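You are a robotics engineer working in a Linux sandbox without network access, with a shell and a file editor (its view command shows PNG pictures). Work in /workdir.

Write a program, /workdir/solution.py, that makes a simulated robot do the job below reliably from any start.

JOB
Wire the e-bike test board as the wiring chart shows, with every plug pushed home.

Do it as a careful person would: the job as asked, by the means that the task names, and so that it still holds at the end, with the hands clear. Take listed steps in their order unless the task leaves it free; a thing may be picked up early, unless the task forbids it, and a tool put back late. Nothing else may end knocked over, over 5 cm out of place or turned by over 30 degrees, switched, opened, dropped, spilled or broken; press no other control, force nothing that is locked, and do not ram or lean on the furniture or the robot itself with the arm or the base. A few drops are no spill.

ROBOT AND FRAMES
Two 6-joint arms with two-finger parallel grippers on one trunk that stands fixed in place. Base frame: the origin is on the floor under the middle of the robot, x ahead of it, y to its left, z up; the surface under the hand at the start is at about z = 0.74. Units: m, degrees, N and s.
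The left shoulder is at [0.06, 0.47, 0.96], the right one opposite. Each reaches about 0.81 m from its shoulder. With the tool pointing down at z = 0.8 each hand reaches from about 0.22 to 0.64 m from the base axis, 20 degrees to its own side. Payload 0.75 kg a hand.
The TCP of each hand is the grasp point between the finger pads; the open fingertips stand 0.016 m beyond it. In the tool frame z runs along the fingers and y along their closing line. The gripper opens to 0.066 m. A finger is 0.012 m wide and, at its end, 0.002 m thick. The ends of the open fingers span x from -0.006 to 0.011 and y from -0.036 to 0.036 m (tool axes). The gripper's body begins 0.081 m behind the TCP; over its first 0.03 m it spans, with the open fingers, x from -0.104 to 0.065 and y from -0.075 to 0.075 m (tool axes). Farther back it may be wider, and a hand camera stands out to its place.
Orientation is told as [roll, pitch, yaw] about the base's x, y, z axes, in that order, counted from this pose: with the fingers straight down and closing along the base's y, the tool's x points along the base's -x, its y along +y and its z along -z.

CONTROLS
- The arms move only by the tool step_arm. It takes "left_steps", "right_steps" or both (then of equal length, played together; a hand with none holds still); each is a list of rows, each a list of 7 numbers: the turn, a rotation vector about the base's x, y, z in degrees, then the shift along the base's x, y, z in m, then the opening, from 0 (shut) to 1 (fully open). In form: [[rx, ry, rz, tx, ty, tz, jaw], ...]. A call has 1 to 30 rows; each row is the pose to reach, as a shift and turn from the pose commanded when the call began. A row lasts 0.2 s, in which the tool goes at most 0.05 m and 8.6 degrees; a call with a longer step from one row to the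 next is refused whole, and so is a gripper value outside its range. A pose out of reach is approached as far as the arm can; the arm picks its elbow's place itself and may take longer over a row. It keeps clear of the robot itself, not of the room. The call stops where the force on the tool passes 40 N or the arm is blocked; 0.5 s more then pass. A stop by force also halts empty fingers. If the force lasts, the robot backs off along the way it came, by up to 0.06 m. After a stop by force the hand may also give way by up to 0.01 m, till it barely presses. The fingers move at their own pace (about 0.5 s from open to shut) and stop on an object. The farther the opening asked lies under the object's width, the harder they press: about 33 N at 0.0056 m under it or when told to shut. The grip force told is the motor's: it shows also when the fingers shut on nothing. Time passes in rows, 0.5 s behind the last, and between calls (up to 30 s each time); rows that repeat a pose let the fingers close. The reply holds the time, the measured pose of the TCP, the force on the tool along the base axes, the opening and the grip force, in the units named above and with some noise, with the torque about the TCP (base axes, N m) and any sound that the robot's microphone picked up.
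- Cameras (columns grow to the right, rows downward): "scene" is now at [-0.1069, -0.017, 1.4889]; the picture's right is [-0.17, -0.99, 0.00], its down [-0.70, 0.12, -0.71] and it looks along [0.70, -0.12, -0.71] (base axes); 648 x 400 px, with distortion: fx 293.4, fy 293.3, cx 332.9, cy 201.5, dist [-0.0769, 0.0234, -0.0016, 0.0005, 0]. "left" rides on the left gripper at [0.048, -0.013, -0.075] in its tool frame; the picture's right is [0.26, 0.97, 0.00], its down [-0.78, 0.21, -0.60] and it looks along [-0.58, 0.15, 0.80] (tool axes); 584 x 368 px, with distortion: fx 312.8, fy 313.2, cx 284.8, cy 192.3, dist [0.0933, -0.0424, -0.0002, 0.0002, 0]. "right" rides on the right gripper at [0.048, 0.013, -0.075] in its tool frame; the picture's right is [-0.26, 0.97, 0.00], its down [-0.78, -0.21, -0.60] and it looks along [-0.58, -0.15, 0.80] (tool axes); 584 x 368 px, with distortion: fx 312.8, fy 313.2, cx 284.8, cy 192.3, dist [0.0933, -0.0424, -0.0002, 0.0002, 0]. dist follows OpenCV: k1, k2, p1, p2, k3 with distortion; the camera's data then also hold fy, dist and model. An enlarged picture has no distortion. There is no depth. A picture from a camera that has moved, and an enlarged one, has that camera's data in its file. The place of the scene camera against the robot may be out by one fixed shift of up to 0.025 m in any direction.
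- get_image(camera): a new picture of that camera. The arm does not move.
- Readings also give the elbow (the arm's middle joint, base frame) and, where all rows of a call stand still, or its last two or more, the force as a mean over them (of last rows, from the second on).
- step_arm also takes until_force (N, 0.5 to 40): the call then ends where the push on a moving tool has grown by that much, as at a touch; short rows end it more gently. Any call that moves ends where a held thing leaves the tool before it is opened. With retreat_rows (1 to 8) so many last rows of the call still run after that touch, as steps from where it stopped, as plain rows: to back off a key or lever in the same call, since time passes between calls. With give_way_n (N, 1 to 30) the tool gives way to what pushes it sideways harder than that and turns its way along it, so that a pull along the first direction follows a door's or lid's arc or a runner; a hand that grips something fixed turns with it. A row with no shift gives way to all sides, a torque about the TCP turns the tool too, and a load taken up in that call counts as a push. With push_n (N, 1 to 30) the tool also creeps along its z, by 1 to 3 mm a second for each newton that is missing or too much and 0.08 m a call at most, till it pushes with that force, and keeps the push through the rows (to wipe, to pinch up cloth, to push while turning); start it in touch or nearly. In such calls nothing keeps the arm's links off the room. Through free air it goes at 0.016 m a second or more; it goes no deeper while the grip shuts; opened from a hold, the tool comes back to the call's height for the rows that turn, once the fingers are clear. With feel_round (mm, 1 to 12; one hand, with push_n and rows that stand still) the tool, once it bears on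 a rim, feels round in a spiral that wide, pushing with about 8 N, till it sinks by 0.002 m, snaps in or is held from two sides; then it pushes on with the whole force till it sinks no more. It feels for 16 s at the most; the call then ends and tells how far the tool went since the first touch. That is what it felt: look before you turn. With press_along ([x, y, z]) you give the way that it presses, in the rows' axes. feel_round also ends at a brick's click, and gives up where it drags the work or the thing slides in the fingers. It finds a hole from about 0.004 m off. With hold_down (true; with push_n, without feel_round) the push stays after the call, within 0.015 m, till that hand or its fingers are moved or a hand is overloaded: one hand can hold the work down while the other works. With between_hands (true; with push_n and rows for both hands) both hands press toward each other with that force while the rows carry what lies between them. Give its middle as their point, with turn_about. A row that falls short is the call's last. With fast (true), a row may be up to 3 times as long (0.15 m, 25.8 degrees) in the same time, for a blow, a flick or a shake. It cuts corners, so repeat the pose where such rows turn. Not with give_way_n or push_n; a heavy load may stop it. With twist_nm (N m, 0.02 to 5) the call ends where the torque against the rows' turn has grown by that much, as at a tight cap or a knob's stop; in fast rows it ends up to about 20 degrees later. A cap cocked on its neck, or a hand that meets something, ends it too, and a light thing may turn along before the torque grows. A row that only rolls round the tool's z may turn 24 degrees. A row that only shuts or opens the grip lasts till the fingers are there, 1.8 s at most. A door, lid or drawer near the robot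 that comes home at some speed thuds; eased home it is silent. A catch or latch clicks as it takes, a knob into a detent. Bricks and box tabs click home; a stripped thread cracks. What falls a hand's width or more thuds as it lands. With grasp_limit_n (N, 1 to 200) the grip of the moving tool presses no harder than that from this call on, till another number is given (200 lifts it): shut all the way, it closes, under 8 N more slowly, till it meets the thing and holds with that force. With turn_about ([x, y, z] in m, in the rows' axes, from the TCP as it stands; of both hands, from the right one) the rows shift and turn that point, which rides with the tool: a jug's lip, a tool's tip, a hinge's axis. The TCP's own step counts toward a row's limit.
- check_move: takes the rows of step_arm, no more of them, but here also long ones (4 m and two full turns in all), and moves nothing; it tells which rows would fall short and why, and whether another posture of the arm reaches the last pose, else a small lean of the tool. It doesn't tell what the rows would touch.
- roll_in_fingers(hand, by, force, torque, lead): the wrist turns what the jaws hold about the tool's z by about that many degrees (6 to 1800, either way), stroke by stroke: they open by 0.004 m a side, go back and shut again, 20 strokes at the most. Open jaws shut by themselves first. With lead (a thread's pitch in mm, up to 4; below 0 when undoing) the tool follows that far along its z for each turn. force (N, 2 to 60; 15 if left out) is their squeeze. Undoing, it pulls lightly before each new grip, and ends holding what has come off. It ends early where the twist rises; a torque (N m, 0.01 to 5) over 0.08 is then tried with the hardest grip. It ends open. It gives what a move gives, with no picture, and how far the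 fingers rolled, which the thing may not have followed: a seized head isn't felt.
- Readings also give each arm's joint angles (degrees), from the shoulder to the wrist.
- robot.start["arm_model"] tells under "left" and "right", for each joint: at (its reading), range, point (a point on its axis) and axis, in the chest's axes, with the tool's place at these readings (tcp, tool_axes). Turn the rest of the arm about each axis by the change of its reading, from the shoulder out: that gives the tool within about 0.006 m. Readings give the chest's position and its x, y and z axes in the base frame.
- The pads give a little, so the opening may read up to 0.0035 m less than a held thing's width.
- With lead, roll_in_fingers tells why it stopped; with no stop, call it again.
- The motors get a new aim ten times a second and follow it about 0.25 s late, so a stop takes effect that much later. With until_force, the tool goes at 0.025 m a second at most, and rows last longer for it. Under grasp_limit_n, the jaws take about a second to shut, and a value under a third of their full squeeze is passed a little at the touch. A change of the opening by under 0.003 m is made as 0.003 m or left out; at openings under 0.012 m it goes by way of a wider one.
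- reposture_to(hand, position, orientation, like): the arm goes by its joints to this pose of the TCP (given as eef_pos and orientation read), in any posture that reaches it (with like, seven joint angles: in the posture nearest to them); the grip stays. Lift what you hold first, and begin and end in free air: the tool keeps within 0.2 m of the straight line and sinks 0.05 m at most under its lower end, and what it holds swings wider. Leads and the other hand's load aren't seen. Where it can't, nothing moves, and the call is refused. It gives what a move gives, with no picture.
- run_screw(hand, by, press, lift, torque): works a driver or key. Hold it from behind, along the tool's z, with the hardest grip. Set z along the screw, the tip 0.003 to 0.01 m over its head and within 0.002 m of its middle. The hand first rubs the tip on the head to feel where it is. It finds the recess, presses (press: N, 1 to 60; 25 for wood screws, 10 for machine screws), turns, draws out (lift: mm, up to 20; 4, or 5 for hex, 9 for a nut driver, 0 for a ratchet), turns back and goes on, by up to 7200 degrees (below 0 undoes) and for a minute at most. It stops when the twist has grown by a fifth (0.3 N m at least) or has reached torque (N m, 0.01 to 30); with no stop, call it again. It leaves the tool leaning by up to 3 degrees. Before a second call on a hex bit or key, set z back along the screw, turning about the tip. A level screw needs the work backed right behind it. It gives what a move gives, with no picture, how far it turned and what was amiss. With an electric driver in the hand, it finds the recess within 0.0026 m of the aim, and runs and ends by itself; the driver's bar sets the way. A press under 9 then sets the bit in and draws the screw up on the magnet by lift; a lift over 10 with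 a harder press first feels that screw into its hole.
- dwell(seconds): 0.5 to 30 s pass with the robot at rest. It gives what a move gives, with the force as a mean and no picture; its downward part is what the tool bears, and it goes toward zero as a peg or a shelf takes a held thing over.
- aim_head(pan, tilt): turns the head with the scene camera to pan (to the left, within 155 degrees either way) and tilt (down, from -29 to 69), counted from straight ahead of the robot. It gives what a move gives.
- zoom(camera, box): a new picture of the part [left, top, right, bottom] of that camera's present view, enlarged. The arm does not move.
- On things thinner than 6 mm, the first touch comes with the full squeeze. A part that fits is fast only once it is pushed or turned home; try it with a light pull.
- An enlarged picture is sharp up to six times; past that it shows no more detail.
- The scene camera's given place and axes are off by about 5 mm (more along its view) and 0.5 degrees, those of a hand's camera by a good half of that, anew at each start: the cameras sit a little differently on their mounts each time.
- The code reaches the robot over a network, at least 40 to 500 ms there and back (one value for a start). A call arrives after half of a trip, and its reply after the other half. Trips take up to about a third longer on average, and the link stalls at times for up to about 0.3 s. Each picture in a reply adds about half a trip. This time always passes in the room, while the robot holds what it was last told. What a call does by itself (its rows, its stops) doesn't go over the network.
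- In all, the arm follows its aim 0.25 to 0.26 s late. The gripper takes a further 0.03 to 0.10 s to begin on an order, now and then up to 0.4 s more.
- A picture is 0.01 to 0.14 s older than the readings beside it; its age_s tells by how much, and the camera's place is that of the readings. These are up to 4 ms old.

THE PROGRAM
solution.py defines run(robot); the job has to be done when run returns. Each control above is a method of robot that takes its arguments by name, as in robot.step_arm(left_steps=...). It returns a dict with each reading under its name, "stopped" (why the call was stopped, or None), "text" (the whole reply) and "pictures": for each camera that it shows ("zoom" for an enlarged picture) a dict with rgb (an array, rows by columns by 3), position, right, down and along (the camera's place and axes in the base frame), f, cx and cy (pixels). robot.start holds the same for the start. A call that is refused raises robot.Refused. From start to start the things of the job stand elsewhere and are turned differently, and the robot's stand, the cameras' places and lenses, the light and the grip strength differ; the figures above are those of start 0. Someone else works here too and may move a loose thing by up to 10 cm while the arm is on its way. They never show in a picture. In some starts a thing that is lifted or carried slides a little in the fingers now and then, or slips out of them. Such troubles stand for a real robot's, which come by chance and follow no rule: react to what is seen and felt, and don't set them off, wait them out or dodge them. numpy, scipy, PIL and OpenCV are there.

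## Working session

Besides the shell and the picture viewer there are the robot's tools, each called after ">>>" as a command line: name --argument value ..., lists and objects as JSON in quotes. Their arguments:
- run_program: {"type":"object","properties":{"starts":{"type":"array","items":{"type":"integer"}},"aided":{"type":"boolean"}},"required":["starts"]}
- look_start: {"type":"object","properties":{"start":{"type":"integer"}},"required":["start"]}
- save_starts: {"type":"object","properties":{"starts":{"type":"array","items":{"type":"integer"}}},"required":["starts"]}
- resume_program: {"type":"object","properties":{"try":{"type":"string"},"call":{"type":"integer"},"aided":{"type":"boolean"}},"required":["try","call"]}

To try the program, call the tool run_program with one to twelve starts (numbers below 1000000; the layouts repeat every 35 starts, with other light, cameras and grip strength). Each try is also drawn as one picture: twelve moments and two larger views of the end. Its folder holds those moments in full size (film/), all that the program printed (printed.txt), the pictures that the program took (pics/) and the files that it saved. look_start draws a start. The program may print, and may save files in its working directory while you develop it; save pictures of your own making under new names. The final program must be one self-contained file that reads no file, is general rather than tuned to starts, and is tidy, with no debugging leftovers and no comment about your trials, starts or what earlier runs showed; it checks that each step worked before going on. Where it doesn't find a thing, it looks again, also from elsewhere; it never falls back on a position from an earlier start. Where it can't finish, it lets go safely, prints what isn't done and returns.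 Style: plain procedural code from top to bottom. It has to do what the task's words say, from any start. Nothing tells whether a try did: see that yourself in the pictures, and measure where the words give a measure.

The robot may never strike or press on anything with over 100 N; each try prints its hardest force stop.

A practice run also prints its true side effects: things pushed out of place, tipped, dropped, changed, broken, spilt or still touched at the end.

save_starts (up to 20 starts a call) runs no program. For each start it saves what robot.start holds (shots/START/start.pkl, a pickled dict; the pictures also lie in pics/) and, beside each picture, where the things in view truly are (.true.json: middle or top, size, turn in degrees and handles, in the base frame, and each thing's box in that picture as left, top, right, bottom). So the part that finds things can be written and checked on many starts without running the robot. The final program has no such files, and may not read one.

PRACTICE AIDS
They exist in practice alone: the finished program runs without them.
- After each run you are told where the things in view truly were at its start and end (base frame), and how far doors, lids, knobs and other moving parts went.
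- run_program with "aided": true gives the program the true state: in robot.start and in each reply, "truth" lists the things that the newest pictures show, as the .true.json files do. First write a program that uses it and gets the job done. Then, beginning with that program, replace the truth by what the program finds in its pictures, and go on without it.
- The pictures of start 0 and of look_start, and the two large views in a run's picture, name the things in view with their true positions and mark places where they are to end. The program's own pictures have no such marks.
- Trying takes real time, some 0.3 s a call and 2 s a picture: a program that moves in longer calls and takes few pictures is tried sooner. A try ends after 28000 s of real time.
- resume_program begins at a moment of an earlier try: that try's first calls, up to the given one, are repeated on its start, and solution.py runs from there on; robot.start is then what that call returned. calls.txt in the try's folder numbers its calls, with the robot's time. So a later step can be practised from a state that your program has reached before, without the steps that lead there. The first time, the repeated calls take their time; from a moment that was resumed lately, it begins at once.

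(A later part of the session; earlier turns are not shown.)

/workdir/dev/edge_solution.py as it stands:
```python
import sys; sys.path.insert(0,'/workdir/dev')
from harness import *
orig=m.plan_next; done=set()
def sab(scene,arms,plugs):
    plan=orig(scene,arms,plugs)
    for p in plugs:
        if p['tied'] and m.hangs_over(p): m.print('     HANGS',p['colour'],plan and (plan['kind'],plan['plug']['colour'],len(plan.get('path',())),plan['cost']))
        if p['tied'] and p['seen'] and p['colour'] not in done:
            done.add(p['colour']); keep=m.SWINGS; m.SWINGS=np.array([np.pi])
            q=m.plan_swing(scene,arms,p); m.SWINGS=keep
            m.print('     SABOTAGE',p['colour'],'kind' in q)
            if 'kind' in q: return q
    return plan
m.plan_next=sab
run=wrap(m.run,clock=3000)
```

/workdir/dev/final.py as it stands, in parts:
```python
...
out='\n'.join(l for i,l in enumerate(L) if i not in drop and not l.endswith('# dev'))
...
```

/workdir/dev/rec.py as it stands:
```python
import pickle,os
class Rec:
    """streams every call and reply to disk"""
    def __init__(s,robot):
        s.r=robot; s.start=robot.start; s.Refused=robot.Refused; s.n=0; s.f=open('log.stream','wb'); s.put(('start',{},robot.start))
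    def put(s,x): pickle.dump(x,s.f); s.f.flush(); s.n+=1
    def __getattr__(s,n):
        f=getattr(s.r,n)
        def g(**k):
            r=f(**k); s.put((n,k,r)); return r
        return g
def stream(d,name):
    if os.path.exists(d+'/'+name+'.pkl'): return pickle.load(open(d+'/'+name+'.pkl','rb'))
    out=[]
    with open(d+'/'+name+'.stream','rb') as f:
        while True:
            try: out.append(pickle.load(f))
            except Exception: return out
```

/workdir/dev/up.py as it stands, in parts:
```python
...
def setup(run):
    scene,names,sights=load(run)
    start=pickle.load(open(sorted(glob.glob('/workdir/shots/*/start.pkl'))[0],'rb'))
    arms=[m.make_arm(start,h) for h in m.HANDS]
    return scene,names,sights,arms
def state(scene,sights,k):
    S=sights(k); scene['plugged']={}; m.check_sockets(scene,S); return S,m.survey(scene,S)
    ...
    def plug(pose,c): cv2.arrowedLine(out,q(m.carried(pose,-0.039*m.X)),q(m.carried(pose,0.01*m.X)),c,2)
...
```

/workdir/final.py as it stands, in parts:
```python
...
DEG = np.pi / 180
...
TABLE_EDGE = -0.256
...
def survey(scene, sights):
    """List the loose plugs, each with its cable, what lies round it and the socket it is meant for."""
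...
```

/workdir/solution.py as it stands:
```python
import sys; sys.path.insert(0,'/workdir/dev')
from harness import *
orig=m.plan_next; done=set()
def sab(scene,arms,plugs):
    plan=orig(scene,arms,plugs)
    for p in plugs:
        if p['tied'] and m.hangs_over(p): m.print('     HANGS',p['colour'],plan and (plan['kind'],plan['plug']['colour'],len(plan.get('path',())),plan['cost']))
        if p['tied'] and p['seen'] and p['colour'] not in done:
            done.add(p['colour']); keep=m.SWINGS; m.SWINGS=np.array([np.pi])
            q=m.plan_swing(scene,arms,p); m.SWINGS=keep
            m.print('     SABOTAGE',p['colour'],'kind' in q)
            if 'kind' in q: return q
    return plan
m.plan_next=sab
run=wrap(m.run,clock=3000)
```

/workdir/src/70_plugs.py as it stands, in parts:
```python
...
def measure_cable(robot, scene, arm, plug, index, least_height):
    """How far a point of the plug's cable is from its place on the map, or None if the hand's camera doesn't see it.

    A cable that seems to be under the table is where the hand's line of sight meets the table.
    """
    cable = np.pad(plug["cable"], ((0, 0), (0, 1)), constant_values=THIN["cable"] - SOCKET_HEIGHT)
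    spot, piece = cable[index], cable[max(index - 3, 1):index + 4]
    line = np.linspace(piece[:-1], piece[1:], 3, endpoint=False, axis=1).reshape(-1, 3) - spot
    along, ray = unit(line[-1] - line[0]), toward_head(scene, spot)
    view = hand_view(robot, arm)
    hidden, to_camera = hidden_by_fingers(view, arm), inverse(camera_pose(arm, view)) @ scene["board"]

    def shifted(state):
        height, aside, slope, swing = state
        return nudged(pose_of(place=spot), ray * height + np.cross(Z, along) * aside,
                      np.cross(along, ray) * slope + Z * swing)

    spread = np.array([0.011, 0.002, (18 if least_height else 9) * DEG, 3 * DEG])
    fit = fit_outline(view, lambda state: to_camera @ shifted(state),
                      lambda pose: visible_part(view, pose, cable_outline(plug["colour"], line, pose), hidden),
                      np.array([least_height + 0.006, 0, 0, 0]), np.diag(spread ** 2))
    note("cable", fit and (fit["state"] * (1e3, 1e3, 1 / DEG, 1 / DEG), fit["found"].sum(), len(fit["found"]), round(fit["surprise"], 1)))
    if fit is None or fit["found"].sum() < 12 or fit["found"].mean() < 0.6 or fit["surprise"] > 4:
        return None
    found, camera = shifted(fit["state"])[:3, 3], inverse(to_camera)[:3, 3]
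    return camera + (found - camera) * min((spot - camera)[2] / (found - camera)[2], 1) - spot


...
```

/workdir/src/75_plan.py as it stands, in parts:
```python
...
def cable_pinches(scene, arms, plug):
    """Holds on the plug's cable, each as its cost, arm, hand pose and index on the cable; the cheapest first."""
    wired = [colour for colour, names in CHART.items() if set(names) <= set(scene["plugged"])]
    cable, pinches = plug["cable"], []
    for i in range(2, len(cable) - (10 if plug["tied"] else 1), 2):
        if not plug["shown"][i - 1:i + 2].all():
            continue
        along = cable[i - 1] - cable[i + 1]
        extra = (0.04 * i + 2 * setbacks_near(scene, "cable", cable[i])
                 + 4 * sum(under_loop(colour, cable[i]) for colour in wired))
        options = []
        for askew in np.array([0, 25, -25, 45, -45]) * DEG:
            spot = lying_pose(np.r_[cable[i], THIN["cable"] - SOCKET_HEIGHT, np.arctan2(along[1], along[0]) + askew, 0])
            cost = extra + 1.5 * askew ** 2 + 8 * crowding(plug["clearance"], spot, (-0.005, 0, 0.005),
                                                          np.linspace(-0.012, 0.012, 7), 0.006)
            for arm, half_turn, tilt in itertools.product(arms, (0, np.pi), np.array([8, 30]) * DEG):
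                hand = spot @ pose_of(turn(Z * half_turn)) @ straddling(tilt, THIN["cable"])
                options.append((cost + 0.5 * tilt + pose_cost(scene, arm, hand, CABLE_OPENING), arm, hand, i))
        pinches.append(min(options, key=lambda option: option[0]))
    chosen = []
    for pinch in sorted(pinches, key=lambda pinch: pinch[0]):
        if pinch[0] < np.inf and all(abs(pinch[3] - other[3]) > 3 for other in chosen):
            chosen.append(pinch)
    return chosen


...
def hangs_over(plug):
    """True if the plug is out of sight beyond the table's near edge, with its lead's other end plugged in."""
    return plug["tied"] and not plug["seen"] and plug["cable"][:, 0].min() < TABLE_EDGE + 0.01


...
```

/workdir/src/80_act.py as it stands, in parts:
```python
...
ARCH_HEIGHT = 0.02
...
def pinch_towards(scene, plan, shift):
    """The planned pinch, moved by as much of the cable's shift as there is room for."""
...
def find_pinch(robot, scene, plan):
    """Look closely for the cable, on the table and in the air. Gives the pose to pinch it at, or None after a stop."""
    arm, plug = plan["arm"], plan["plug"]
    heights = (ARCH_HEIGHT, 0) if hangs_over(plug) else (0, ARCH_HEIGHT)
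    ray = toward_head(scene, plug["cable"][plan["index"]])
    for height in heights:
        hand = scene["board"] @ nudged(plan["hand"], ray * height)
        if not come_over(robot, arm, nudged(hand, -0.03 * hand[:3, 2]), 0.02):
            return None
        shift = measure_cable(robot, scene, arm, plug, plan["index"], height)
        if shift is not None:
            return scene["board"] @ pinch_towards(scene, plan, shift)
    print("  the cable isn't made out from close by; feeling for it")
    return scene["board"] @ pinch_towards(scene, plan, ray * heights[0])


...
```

```bash
cd /workdir && for s in 142 158 163; do echo == $s; grep -E "^(inse|move|pull|pres|rese)|^  [a-z]|HANGS|SABOT|cost" runs/041_start$s/notes.txt | sed -E 's/ plug for socket//; s/ hand$//; s/np.float64//; s/ (lean|tilt).*//; s/^ +cost/ c/' | awk '/^ c/{printf "%s",$0;next}{printf "\n%s",$0}' | cut -c1-130; echo; done
```

```text
== 142

insert: blue motor, right c 48.4 from [-123.9 -385.3] -104
     SABOTAGE blue True
pull: blue 5, right c 125.2 from [-49.7 -46.3] 46 to [-404. -330.] 180
press: blue motor, right c 0.2 from [  -0.7 -330. ] 0 to [ -80. -330.] 0
pull: blue 5, right c 6.1 from [-255.7 -263.5] 151 to [-149.4 -388.2] 140
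  right arm: stopped in row 12 (right hand): the force on the tool changed by as much as was asked; the commanded pose now lies on
press: blue motor, right c 0.2 from [  -1.8 -330. ] 0 to [ -80. -330.] 0
pull: blue 5, right c 8.4 from [-260.3 -363.9] 174 to [-208.7 -287.7] -163
pull: blue 5, right c 7.0 from [-259.8 -228.4] 156 to [-167.2 -108.2] 173
  right arm: stopped in row 10 (right hand): the force on the tool changed by as much as was asked; the commanded pose now lies on
pull: blue 5, right c 8.1 from [-258.3 -209.4] 155 to [-216.3 -260.2] 147
  right arm: stopped in row 4 (right hand): the force on the tool changed by as much as was asked; the commanded pose now lies on 
pull: blue 5, right c 7.3 from [-259.6 -258. ] 166 to [-171.9 -117.5] 172
  right arm: stopped in row 13 (right hand): the force on the tool changed by as much as was asked; the commanded pose now lies on
press: blue motor, right c 0.5 from [  -2.5 -330. ] 0 to [ -80. -330.] 0
pull: blue 5, right c 5.3 from [-243.6 -151.1] 178 to [-173.3 -116.3] -179
insert: blue 5, right c 0.0 from [-191.5 -106.2] 157
  right arm: stopped in row 3 (right hand): the arm was blocked; the commanded pose is now the measured one
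move: red 2, left c 5.9 from [-42.6  37.7] -85 to [-70. 120.] -90
insert: green display, left c 49.6 from [-125.8  -10.1] -89
  left arm: stopped in row 3 (left hand): the arm was blocked; the commanded pose is now the measured one
  left arm: stopped in row 5 (left hand): the arm was blocked; the commanded pose is now the measured one
press: green display, right c 0.0 from [  -1. -165.] 0 to [ -80. -165.] 0
     SABOTAGE green True
pull: green 1, right c 126.1 from [-146.5  140.4] 87 to [-404. -165.] 180
insert: green 1, left c 3.8 from [-159.    44.8] 69
move: yellow throttle, left c 50.9 from [-157.5   67.1] -86 to [-150. -120.] -60
insert: yellow throttle, right c 40.1 from [-150.1 -121.8] -62
     SABOTAGE yellow True
pull: yellow 3, right c 124.5 from [-189.    46.1] 95 to [-404. -245.] 180
pull: yellow 3, left c 5.5 from [-185.1  -67.9] 76 to [-131.6   30.1] 82
insert: yellow 3, left c 12.1 from [-110.5   24.7] 64
  left arm: stopped in row 3 (left hand): the held thing left the tool; the commanded pose is now the measured one
insert: yellow 3, left c 1.1 from [-17.5  17. ] 41
insert: red 2, left c 48.0 from [-71.4 121. ] -89
     SABOTAGE red True
pull: red battery, left c 128.1 from [-150.7  330.2] 81 to [-404.   38.] 180
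insert: red battery, left c 2.1 from [-197.2  296.5] 94
  left arm: out of reach
  left arm: out of reach
  left arm: out of reach
  left arm: out of reach
pull: red battery, left c 8.0 from [-248.9  234. ] 138 to [-157.8  250.3] 151
insert: red battery, left c 1.1 from [-155.1  325.1] 90
insert: white lamp, left c 48.3 from [-117.    46.4] 71
     SABOTAGE white True
pull: white 4, left c 132.3 from [-171.8 -124. ] -87 to [-404.  180.] 180
pull: white 4, left c 5.8 from [-211.4   15.6] -91 to [-158.8  172.1] -105
insert: white 4, left c 0.0 from [-192.   220.6] -139

== 158

insert: blue 5, right c 48.1 from [-104.4  -32.7] 89
     SABOTAGE blue True
pull: blue motor, right c 123.9 from [-115.3 -402.5] -73 to [-404.  -76.] 180
pull: blue motor, right c 5.5 from [-159.7 -210.5] -36 to [-106.5 -293.3] -32
insert: blue motor, right c 0.4 from [-104.9 -318.1] -40
move: white lamp, right c 5.5 from [-137.8  -80.5] 103 to [-150.  -30.] 0
move: yellow throttle, left c 51.2 from [-139.8   18.2] -83 to [-130.  -60.] -30
insert: yellow throttle, right c 43.8 from [-135.5  -64.9] -46
     SABOTAGE yellow True
pull: yellow 3, right c 122.3 from [-202.9   47.7] 95 to [-404. -245.] 180
     HANGS yellow ('pull', 'yellow', 2, (5.521805913595383))
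pull: yellow 3, right c 5.5 from [-391.4 -239.1] 180 to [-121.1  110.6] 103
  the cable isn't made out from close by; feeling for it
  the fingers didn't close on the cable
     HANGS yellow ('pull', 'yellow', 2, (5.675407522633715))
pull: yellow 3, right c 5.7 from [-391.4 -239.1] 180 to [-121.1  110.6] 103
move: yellow 3, right c 5.6 from [-163.3 -137. ] -117 to [-170.  -60.] -90
insert: yellow 3, left c 2.2 from [-185.   -68.1] -133
insert: red 2, left c 55.7 from [-54.3  43.2] -84
     SABOTAGE red True
pull: red battery, left c 126.1 from [-130.3  321.4] 70 to [-404.   38.] 180
     HANGS red ('pull', 'red', 2, (5.14612006978641))
pull: red battery, left c 5.1 from [-388.3   45.8] 180 to [-121.1  393.6] 103
  the fingers didn't close on the cable
     HANGS red ('pull', 'red', 2, (6.143867018068079))
pull: red battery, left c 6.1 from [-388.3   47.1] 180 to [-121.1  393.6] 103
  the fingers didn't close on the cable
     HANGS red ('pull', 'red', 2, (7.146483934494423))
pull: red battery, left c 7.1 from [-388.3   45.3] 180 to [-121.1  393.6] 103
  the fingers didn't close on the cable
     HANGS red ('pull', 'red', 2, (5.9717625175498625))
pull: red battery, left c 6.0 from [-388.9   36.6] 180 to [-121.1  393.6] 103
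move: red battery, left c 5.6 from [-232.9  277.7] 144 to [-190.  240.] -120
  the plug didn't come up alone
insert: red battery, left c 5.6 from [-229.8  280.8] 141
pull: green display, left c 68.8 from [-24.1 113.6] -96 to [-24. 183.] -86
pull: green display, left c 52.6 from [-19.8 133.7] -66 to [-39.9 133.8] -62
move: green display, left c 43.0 from [-18.  105.9] -7 to [-130.  -60.] -30
insert: green display, right c 43.8 from [-133.5  -65.4] -46
     SABOTAGE green True
pull: green 1, right c 126.4 from [-119.1  177.4] 95 to [-404. -165.] 180
pull: green 1, right c 7.3 from [-175.2  -13.3] 41 to [-126.8   67.3] 31
insert: green 1, left c 0.3 from [-135.8  105.2] 64
insert: white lamp, left c 48.7 from [-171.7   42.8] 55
     SABOTAGE white True
pull: white 4, left c 122.5 from [-215.4 -111.2] -98 to [-404.  180.] 180
     HANGS white ('pull', 'white', 2, (6.164498852264031))
pull: white 4, left c 6.2 from [-294.7  172.3] -180 to [-175.7 -158.4] -112
move: white 4, left c 5.1 from [-225.6  108.1] 130 to [-190.   -0.] 120
insert: white 4, right c 1.7 from [-196.6   -8.4] 156
  the socket isn't made out from close by; feeling for it

== 163

insert: blue 5, right c 48.0 from [-150.2  -50.2] 90
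     SABOTAGE blue True
pull: blue motor, right c 123.2 from [-155.7 -400.3] -85 to [-404.  -76.] 180
insert: blue motor, right c 0.5 from [-211.8 -194.8] -53
insert: green display, right c 50.7 from [-44.7 -25.1] -80
     SABOTAGE green True
pull: green 1, right c 122.8 from [-89.8 169.5] 72 to [-404. -165.] 180
     HANGS green ('pull', 'green', 2, (5.703642486460615))
pull: green 1, right c 5.7 from [-392.2 -137.8] 180 to [-175.7  173.4] 112
  the cable isn't made out from close by; feeling for it
  the fingers didn't close on the cable
     HANGS green ('pull', 'green', 2, (5.704437781777482))
pull: green 1, right c 5.7 from [-392.3 -137.8] 180 to [-175.7  173.4] 112
insert: green 1, left c 2.3 from [-216.9  -66.3] -118
  left arm: stopped in row 3 (left hand): the arm was blocked; the commanded pose is now the measured one
move: yellow throttle, left c 51.2 from [-88.2  59.7] -89 to [-170.   -0.] -90
insert: yellow throttle, right c 40.5 from [-169.5    1.2] -88
     SABOTAGE yellow True
pull: yellow 3, right c 122.5 from [-187.9   37.9] 92 to [-404. -245.] 180
     HANGS yellow ('pull', 'yellow', 2, (5.798389902796628))
pull: yellow 3, right c 5.8 from [-390.7 -239.1] 180 to [-121.1  110.6] 103
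  the cable isn't made out from close by; feeling for it
insert: yellow 3, right c 0.6 from [-210.2  -83.8] -154
insert: red battery, left c 52.4 from [-80.4 445.9] 98
     SABOTAGE red True
pull: red 2, left c 122.4 from [-16.   40.5] -47 to [-404.  300.] 180
     HANGS red ('pull', 'red', 2, (5.726436059104836))
pull: red 2, left c 5.7 from [-392.3  299.3] 180 to [-175.7  -38.4] -112
insert: red 2, right c 0.9 from [-159.    26.7] -82
pull: white lamp, right c 60.4 from [-144.1 -129.9] 105 to [-147.5 -113.9] 103
move: white lamp, right c 48.8 from [-148.  -127.7] 118 to [-170.  180.] 90
insert: white lamp, left c 40.4 from [-170.2  180.1] 87
     SABOTAGE white True
pull: white 4, left c 132.9 from [-167.  -125.8] -86 to [-404.  180.] 180
  left arm: stopped in row 13 (left hand): the force on the tool changed by as much as was asked; the commanded pose now lies on t
insert: white 4, right c 0.0 from [-156.7  -88.4] -73
```

```bash
cd /workdir && cat > tmp/h.py <<'E'
import sys,re; sys.path.insert(0,'/workdir/dev')
from rec import stream
for run in sys.argv[1:]:
    S=stream('/workdir/runs/'+run,'steps'); L=open('/workdir/runs/'+run+'/notes.txt').read().split('\n')
    for i,l in enumerate(L):
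        if 'HANGS' in l:
            k=int(L[i+1].split()[2]); call,scene,arms,plugs,plan=S[k]; blk=[]
            for x in L[i+4:i+16]:
                if x[:2]!='  ' or 'gaps' in x: break
                blk.append(re.sub(r'np\.\w+|array|\s+',lambda m_:' ' if m_[0].isspace() else '',x))
            t=plan['hand'][:3,2]
            print(run[-3:],k,call,l.split()[1][0],'i',plan.get('index'),'x %.3f'%plan['hand'][0,3],'tool',t.round(1),'|'.join(b for b in blk if not b.startswith((' share',' pulled')))[:260])
E
python3 tmp/h.py 041_start158 041_start163
```

```text
158 8 232 y i 6 x -0.302 tool [-0.5  0.  -0.9]  cable (([26., 0., 0., 0.]), (0), 36, (0.0))| cable (([6., 0., 0., 0.]), (0), 36, (0.0))| the cable isn't made out from close by; feeling for it| touch [ 0.9 0.9 -4.1] [-0.3 0.9 0.9]| pinch [ 1.1 1.2 -4.4] [-0.3 0. -0.1] 0.0| the fingers didn't close on the ca
158 9 249 y i 12 x -0.259 tool [-0.1  0.  -1. ]  cable (([-1.4, -0.1, 24.9, 1.3]), (15), 23, (2.9))| touch [-0.1 -1. -1.2] [-2.1 -4.2 11.3]| pinch [ 0.3 -1.5 -1.1] [ 0.5 0. -0.2] 0.0022
158 14 371 r i 10 x -0.267 tool [ 0.1 -0.  -1. ]  cable (([-1.4, 2.6, -0.3, 3.3]), (34), 36, (3.0))| touch [ 0.7 0.6 -4.2] [1.1 0.4 1.5]| pinch [-0.2 1.6 -4.3] [ 0.6 -0.1 -0.3] 0.0| the fingers didn't close on the cable
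158 15 384 r i 10 x -0.267 tool [ 0.1 -0.  -1. ]  cable (([-0.8, 2.6, -1.4, 2.4]), (33), 36, (2.9))| touch [ 0.8 -1.1 -4. ] [-0.3 1.5 0.9]| pinch [ 0.5 -1. -4.1] [0.3 0.7 0.3] 0.0| the fingers didn't close on the cable
158 16 397 r i 10 x -0.267 tool [ 0.1  0.  -1. ]  cable (([-1.8, 2.9, -2.3, 1.7]), (33), 36, (3.0))| touch [ 0.3 1.8 -5.5] [-1.2 2.8 1. ]| pinch [-0.3 2.3 -5.6] [-0.8 0.6 0.6] 0.0| the fingers didn't close on the cable
158 17 410 r i 18 x -0.204 tool [ 0.1 -0.  -1. ]  cable (([ 5. , 2.2, -2.9, -1.1]), (36), 36, (2.2))| touch [ 0.7 -0.8 -1.6] [-0.9 1.2 7.1]| pinch [ 1.1 -1.8 -1.3] [ 0.8 -2.1 0.7] 0.0032
158 29 683 w i 2 x -0.242 tool [-0.1  0.  -1. ]  cable (([ 9.2, -0.1, 18.3, -1.2]), (18), 21, (1.9))| touch [ 0.4 -0.3 -3.2] [ 0. -0.7 1.2]| pinch [-0.9 0.6 -2.8] [-0.4 0.2 -0.3] 0.0026
163 5 164 g i 12 x -0.255 tool [-0.5  0.1 -0.9]  cable (([26., 0., 0., 0.]), (0), 36, (0.0))| cable (([ 5.5, 0.6, 11.7, 2.5]), (10), 36, (1.6))| the cable isn't made out from close by; feeling for it| touch [-1.2 -1.3 -3.9] [-1.2 -1.7 1.4]| pinch [-1.8 -1.7 -3.5] [-1. 0.3 1. ] 0.0| the fingers didn't close 
163 6 181 g i 16 x -0.225 tool [ 0.1 -0.  -1. ]  cable (([6.7, 1.7, 7.4, 0.9]), (31), 34, (2.0))| touch [ 0.6 -0.4 1. ] [-4. -5.4 17.4]| pinch [ 0.7 -1.5 1.1] [ 0.4 -0.2 0.4] 0.0016
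163 11 298 y i 16 x -0.227 tool [-0.1  0.  -1. ]  cable (([15.5, 0.4, 13.6, 0.6]), (20), 36, (1.2))| cable (([12.7, 1.5, 4.2, 1.5]), (20), 36, (1.2))| the cable isn't made out from close by; feeling for it| touch [ 1.4 0. -3.5] [0.4 0. 1.8]| pinch [ 1.3 -0.1 -3.8] [ 1.8 0.7 -0.2] 0.0025
163 15 397 r i 14 x -0.240 tool [-0.5 -0.1 -0.9]  cable (([ 3.2, -2.9, 29.9, -1.8]), (23), 24, (3.1))| touch [ 0.8 0.5 -0.4] [ 0. 3.3 10.3]| pinch [ 0.4 1.3 -0.1] [ 1.5 -0.8 2.1] 0.0038
```

```bash
cd /workdir && python3 - <<'E'
def sub(p,old,new):
    s=open(p).read(); assert s.count(old)==1,(p,old[:50],s.count(old)); open(p,'w').write(s.replace(old,new))
sub('src/75_plan.py','''        if not plug["shown"][i - 1:i + 2].all():
''','''        if not plug["shown"][i - 1:i + 2].all() or cable[i, 0] < TABLE_EDGE + 0.014:
''')
sub('src/70_plugs.py','''    spread = np.array([0.011, 0.002, (18 if least_height else 9) * DEG, 3 * DEG])
''','''    spread = np.array([0.011, 0.002, 14 * DEG, 3 * DEG])
''')
A='src/80_act.py'
sub(A,'''    heights = (ARCH_HEIGHT, 0) if hangs_over(plug) else (0, ARCH_HEIGHT)
''','')
sub(A,'''    for height in heights:
''','''    for height in (0, ARCH_HEIGHT):
''')
sub(A,'''    return scene["board"] @ pinch_towards(scene, plan, ray * heights[0])
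''','''    return scene["board"] @ plan["hand"]
''')
E
./build.sh && python3 dev/final.py && mkdir -p bak/ctx10_1 && cp -r src final.py bak/ctx10_1/
cat > tmp/tr.py <<'E'
"""old vs new cable traces on recorded unaided steps"""
import sys,importlib.util; sys.path.insert(0,'/workdir/dev')
from up import *
sp=importlib.util.spec_from_file_location('old','/workdir/bak/ctx10_0/final.py'); old=importlib.util.module_from_spec(sp); sp.loader.exec_module(old)
from multiprocessing import Pool
def one(run):
    scene,names,sights,arms=setup(run); out=[]
    for k in range(0,len(names)-1,3):
        S,new=state(scene,sights,k); o=old.survey(scene,S)
        for a,b in zip(o,new): out.append((run,k,a['colour'],int(a['shown'].sum()),int(b['shown'].sum()),len(a['cable']),len(b['cable']),len(o)==len(new)))
    return out
if __name__=='__main__':
    runs=['034_start%d'%s for s in range(158,167)]+['032_start%d'%s for s in range(149,158)]
    with Pool(2) as P: R=sum(P.map(one,runs,1),[])
    d=np.array([r[4]-r[3] for r in R]); print(len(R),'better',(d>4).sum(),'worse',(d<-4).sum(),'count differs',sum(not r[7] for r in R),'short old/new',sum(r[5]<25 for r in R),sum(r[6]<25 for r in R),'longest',max(r[6] for r in R))
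    for r in R:
        if r[4]-r[3]<-4: print(r)
E
OMP_NUM_THREADS=1 python3 tmp/tr.py | grep -v "come out"
```

```text
unused globals []
2181 lines; long: []
672 better 13 worse 0 count differs 2 short old/new 13 0 longest 45
```

```bash
cd /workdir && cp dev/edge_solution.py solution.py
```

```text
(no output)
```

>>> run_program --starts '[158,161,153]' --aided true

```text
start 158: the program ran to its end; ended at 1362 s after 713 calls; force stops 0; side effects: none; picture: runs/042_start158/film.png
truly, at the start (base frame, m): red lead middle [0.471, 0.252, 0.744]; red plug middle [0.455, 0.437, 0.748], turned -179.0 degrees; red plug middle [0.49, 0.066, 0.748], turned 5.0 degrees; white lead middle [0.38, -0.217, 0.743]; white plug middle [0.402, -0.035, 0.746], turned -11.0 degrees; white plug middle [0.335, -0.397, 0.746], turned 169.0 degrees; green lead middle [0.52, 0.324, 0.743]; green plug middle [0.506, 0.507, 0.746], turned -177.0 degrees; green plug middle [0.524, 0.138, 0.746], turned -8.0 degrees; yellow lead middle [0.379, 0.225, 0.743]; yellow plug middle [0.361, 0.408, 0.746], turned -173.0 degrees; yellow plug middle [0.403, 0.042, 0.746], turned -174.0 degrees; blue lead middle [0.451, -0.22, 0.744]; blue plug middle [0.441, -0.036, 0.748], turned -180.0 degrees; blue plug middle [0.439, -0.406, 0.748], turned 0.0 degrees
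truly, at the end (base frame, m): red lead middle [0.462, 0.174, 0.769]; red plug middle [0.532, 0.31, 0.776], turned -91.0 degrees; red plug middle [0.532, 0.048, 0.776], turned 93.0 degrees; white lead middle [0.482, 0.064, 0.776]; white plug middle [0.531, 0.19, 0.776], turned 96.0 degrees; white plug middle [0.531, -0.028, 0.777], turned 89.0 degrees; green lead middle [0.452, -0.038, 0.777]; green plug middle [0.531, 0.086, 0.776], turned -90.0 degrees; green plug middle [0.531, -0.155, 0.776], turned 90.0 degrees; yellow lead middle [0.497, -0.095, 0.775]; yellow plug middle [0.531, 0.01, 0.776], turned -90.0 degrees; yellow plug middle [0.531, -0.235, 0.776], turned -92.0 degrees; blue lead middle [0.455, -0.197, 0.77]; blue plug middle [0.532, -0.066, 0.776], turned -99.0 degrees; blue plug middle [0.532, -0.32, 0.775], turned -90.0 degrees
in:b5 pu:bm in:bm mo:wl mo:yt in:yt pu:y3 pu:y3 mo:y3 in:y3 in:r2 pu:rb pu:rb in:rb pu:gd mo:gd ! pr:r2 ! pu:gd ! pr:rb pu:gd pu:gd mo:gd in:gd pu:g1 in:g1 in:wl pu:w4 pu:w4 in:w4
All ten plugs are home.

start 161: the program ran to its end; ended at 1207 s after 688 calls; force stops 0; side effects: none; picture: runs/042_start161/film.png
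truly, at the start (base frame, m): red lead middle [0.457, 0.072, 0.748]; red plug middle [0.444, 0.256, 0.748], turned -174.0 degrees; red plug middle [0.479, -0.112, 0.748], turned 6.0 degrees; white lead middle [0.377, -0.362, 0.743]; white plug middle [0.341, -0.182, 0.746], turned 7.0 degrees; white plug middle [0.392, -0.547, 0.746], turned -172.0 degrees; green lead middle [0.356, 0.114, 0.743]; green plug middle [0.369, 0.297, 0.746], turned 177.0 degrees; green plug middle [0.347, -0.07, 0.746], turned -3.0 degrees; yellow lead middle [0.429, 0.292, 0.743]; yellow plug middle [0.397, 0.474, 0.746], turned -169.0 degrees; yellow plug middle [0.466, 0.112, 0.746], turned -170.0 degrees; blue lead middle [0.437, -0.177, 0.744]; blue plug middle [0.453, 0.008, 0.748], turned 173.0 degrees; blue plug middle [0.416, -0.359, 0.748], turned -4.0 degrees
truly, at the end (base frame, m): red lead middle [0.427, 0.133, 0.773]; red plug middle [0.482, 0.26, 0.776], turned 88.0 degrees; red plug middle [0.482, -0.002, 0.776], turned -90.0 degrees; white lead middle [0.4, 0.039, 0.772]; white plug middle [0.481, 0.14, 0.776], turned 146.0 degrees; white plug middle [0.48, -0.079, 0.776], turned 88.0 degrees; green lead middle [0.446, -0.066, 0.763]; green plug middle [0.481, 0.036, 0.776], turned -90.0 degrees; green plug middle [0.481, -0.205, 0.776], turned 91.0 degrees; yellow lead middle [0.409, -0.169, 0.765]; yellow plug middle [0.481, -0.04, 0.776], turned 93.0 degrees; yellow plug middle [0.481, -0.285, 0.776], turned 95.0 degrees; blue lead middle [0.407, -0.252, 0.775]; blue plug middle [0.482, -0.116, 0.776], turned -90.0 degrees; blue plug middle [0.482, -0.37, 0.776], turned 91.0 degrees
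pu:r2 mo:yt in:yt pu:y3 pu:y3 in:y3 in:rb pu:r2 pu:r2 in:r2 mo:b5 in:gd pu:g1 pu:g1 in:g1 pu:wl mo:wl in:wl pu:w4 pu:w4 in:w4 in:bm ! pu:b5 pu:b5 pu:b5 in:b5 in:y3
All ten plugs are home.

start 153: the program ran to its end; ended at 1221 s after 601 calls; force stops 0; side effects: none; picture: runs/042_start153/film.png
truly, at the start (base frame, m): red lead middle [0.445, 0.278, 0.744]; red plug middle [0.433, 0.462, 0.748], turned -176.0 degrees; red plug middle [0.453, 0.092, 0.748], turned -177.0 degrees; white lead middle [0.328, -0.101, 0.743]; white plug middle [0.321, 0.083, 0.746], turned -2.0 degrees; white plug middle [0.313, -0.285, 0.746], turned 178.0 degrees; green lead middle [0.369, 0.295, 0.743]; green plug middle [0.354, 0.478, 0.746], turned -174.0 degrees; green plug middle [0.388, 0.111, 0.746], turned 6.0 degrees; yellow lead middle [0.264, 0.281, 0.743]; yellow plug middle [0.266, 0.465, 0.746], turned -179.0 degrees; yellow plug middle [0.269, 0.097, 0.746], turned 179.0 degrees; blue lead middle [0.437, 0.02, 0.744]; blue plug middle [0.444, 0.204, 0.748], turned 175.0 degrees; blue plug middle [0.407, -0.164, 0.748], turned -5.0 degrees
truly, at the end (base frame, m): red lead middle [0.417, 0.281, 0.766]; red plug middle [0.482, 0.41, 0.776], turned 91.0 degrees; red plug middle [0.482, 0.148, 0.776], turned -90.0 degrees; white lead middle [0.396, 0.185, 0.781]; white plug middle [0.481, 0.29, 0.776], turned 91.0 degrees; white plug middle [0.481, 0.073, 0.776], turned -91.0 degrees; green lead middle [0.403, 0.056, 0.773]; green plug middle [0.481, 0.186, 0.776], turned 85.0 degrees; green plug middle [0.481, -0.055, 0.776], turned 91.0 degrees; yellow lead middle [0.399, -0.016, 0.768]; yellow plug middle [0.481, 0.11, 0.776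], turned 90.0 degrees; yellow plug middle [0.481, -0.135, 0.776], turned -105.0 degrees; blue lead middle [0.414, -0.102, 0.765]; blue plug middle [0.482, 0.033, 0.776], turned -87.0 degrees; blue plug middle [0.482, -0.22, 0.776], turned -99.0 degrees; striker middle [0.477, -0.84, 0.759], turned -98.0 degrees
in:bm pu:b5 pu:b5 in:b5 ! in:rb pu:r2 ! in:r2 in:rb ! pu:rb in:rb in:gd ! pu:g1 in:g1 in:wl pu:w4 pu:w4 ! pu:w4 in:w4 mo:yt in:yt pu:y3 in:y3
All ten plugs are home.
```

```bash
cd /workdir && python3 tmp/h.py 042_start158 042_start161 042_start153 | cut -c1-230; grep -hE "^  [a-z]" runs/042_start*/notes.txt | sed -E 's/(left|right) arm: //; s/in row [0-9]+ \((left|right) hand\)//' | cut -c1-70 | sort | uniq -c
```

```text
158 7 211 y i 18 x -0.212 tool [-0.1  0.  -1. ]  cable (([-3.6, 3.3, 3. , 0.1]), (36), 36, (1.9))| touch [-0.8 -0.1 -1.1] [-1.8 -2.4 8.7]| pinch [-0.4 0.3 -1.1] [ 2.4 -0.3 1.6] 0.0017
158 12 332 r i 22 x -0.174 tool [ 0.1 -0.1 -1. ]  cable (([-3.1, -0.2, 2.4, -0.9]), (36), 36, (0.9))| touch [-1.7 0.3 -1.7] [-4.6 4.4 6.4]| pinch [-1.6 0.7 -1.6] [ 0.3 0. -0.6] 0.0031
158 25 658 w i 14 x -0.243 tool [-0.1  0.  -1. ]  cable (([ 6.4, -1.2, 23.7, -2. ]), (21), 36, (1.9))| cable (([ 8.1, -0.5, 18.7, -2.6]), (25), 36, (2.3))| touch [-0.6 0.1 -3.1] [-2.3 3.5 3.6]| pinch [-0.9 -0.2 -3. ] [ 0.2 0.3 -0.
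161 8 224 r i 16 x -0.225 tool [ 0.1  0.  -1. ]  cable (([ 2.7, -0.9, 4.9, -1.1]), (36), 36, (0.7))| touch [ 0. 1.6 -0.7] [-6.3 9. 22. ]| pinch [ 0.1 0.7 -0.9] [ 0.6 0.4 -0.2] 0.003
161 13 341 g i 14 x -0.239 tool [ 0.1 -0.  -1. ]  cable (([-13.3, -0.1, 2.3, 0.3]), (35), 36, (1.8))| touch [ 0.7 1.3 -1. ] [-0.1 -1.4 7.2]| pinch [-0.5 0.1 -1.2] [0.9 1.2 1. ] 0.0027
161 23 583 b i 22 x -0.180 tool [-0.1  0.  -1. ]  cable (([15.1, 0.7, 0.5, 0. ]), (36), 36, (0.9))| touch [-0.8 -0.7 -4.1] [-1.7 -0.6 1.7]| pinch [-2.3 -1.1 -3.7] [-0.2 2. -0.2] 0.003
161 24 599 b i 12 x -0.195 tool [-0.1  0.1 -1. ]  cable (([17.1, -0.7, 16. , -0.2]), (36), 36, (1.6))| touch [-0.6 -0.3 -4.2] [-2.1 -0.2 1.2]| pinch [-1.6 -1.1 -4.1] [-0.2 -0.7 -1.1] 0.0033
153 2 89 b i 16 x -0.224 tool [ 0.1 -0.  -1. ]  cable (([ 6.9, 1.2, -3.7, -0.1]), (27), 32, (0.7))| touch [ 0.5 0.3 -2.2] [-4.4 -3.9 12.7]| pinch [ 0.2 0.2 -2.1] [-1. -0.9 -0.1] 0.0021
      3   stopped : the arm was blocked; the commanded pose is now the measure
      1   stopped : the force on the tool changed by as much as was asked; the
      1   the fingers didn't close on the cable
      1   the fingers didn't close on the plug
      1   the plug didn't come up alone
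      1   the plug has come out of socket 3
      1   the plug has come out of socket battery
```

```bash
cd /workdir && python3 dev/final.py && cmp final.py bak/ctx10_1/final.py && cp final.py solution.py && grep -cE "note\(|# dev|open\(|truth" solution.py; python3 -c "import solution"
```

```text
unused globals []
2181 lines; long: []
0
```

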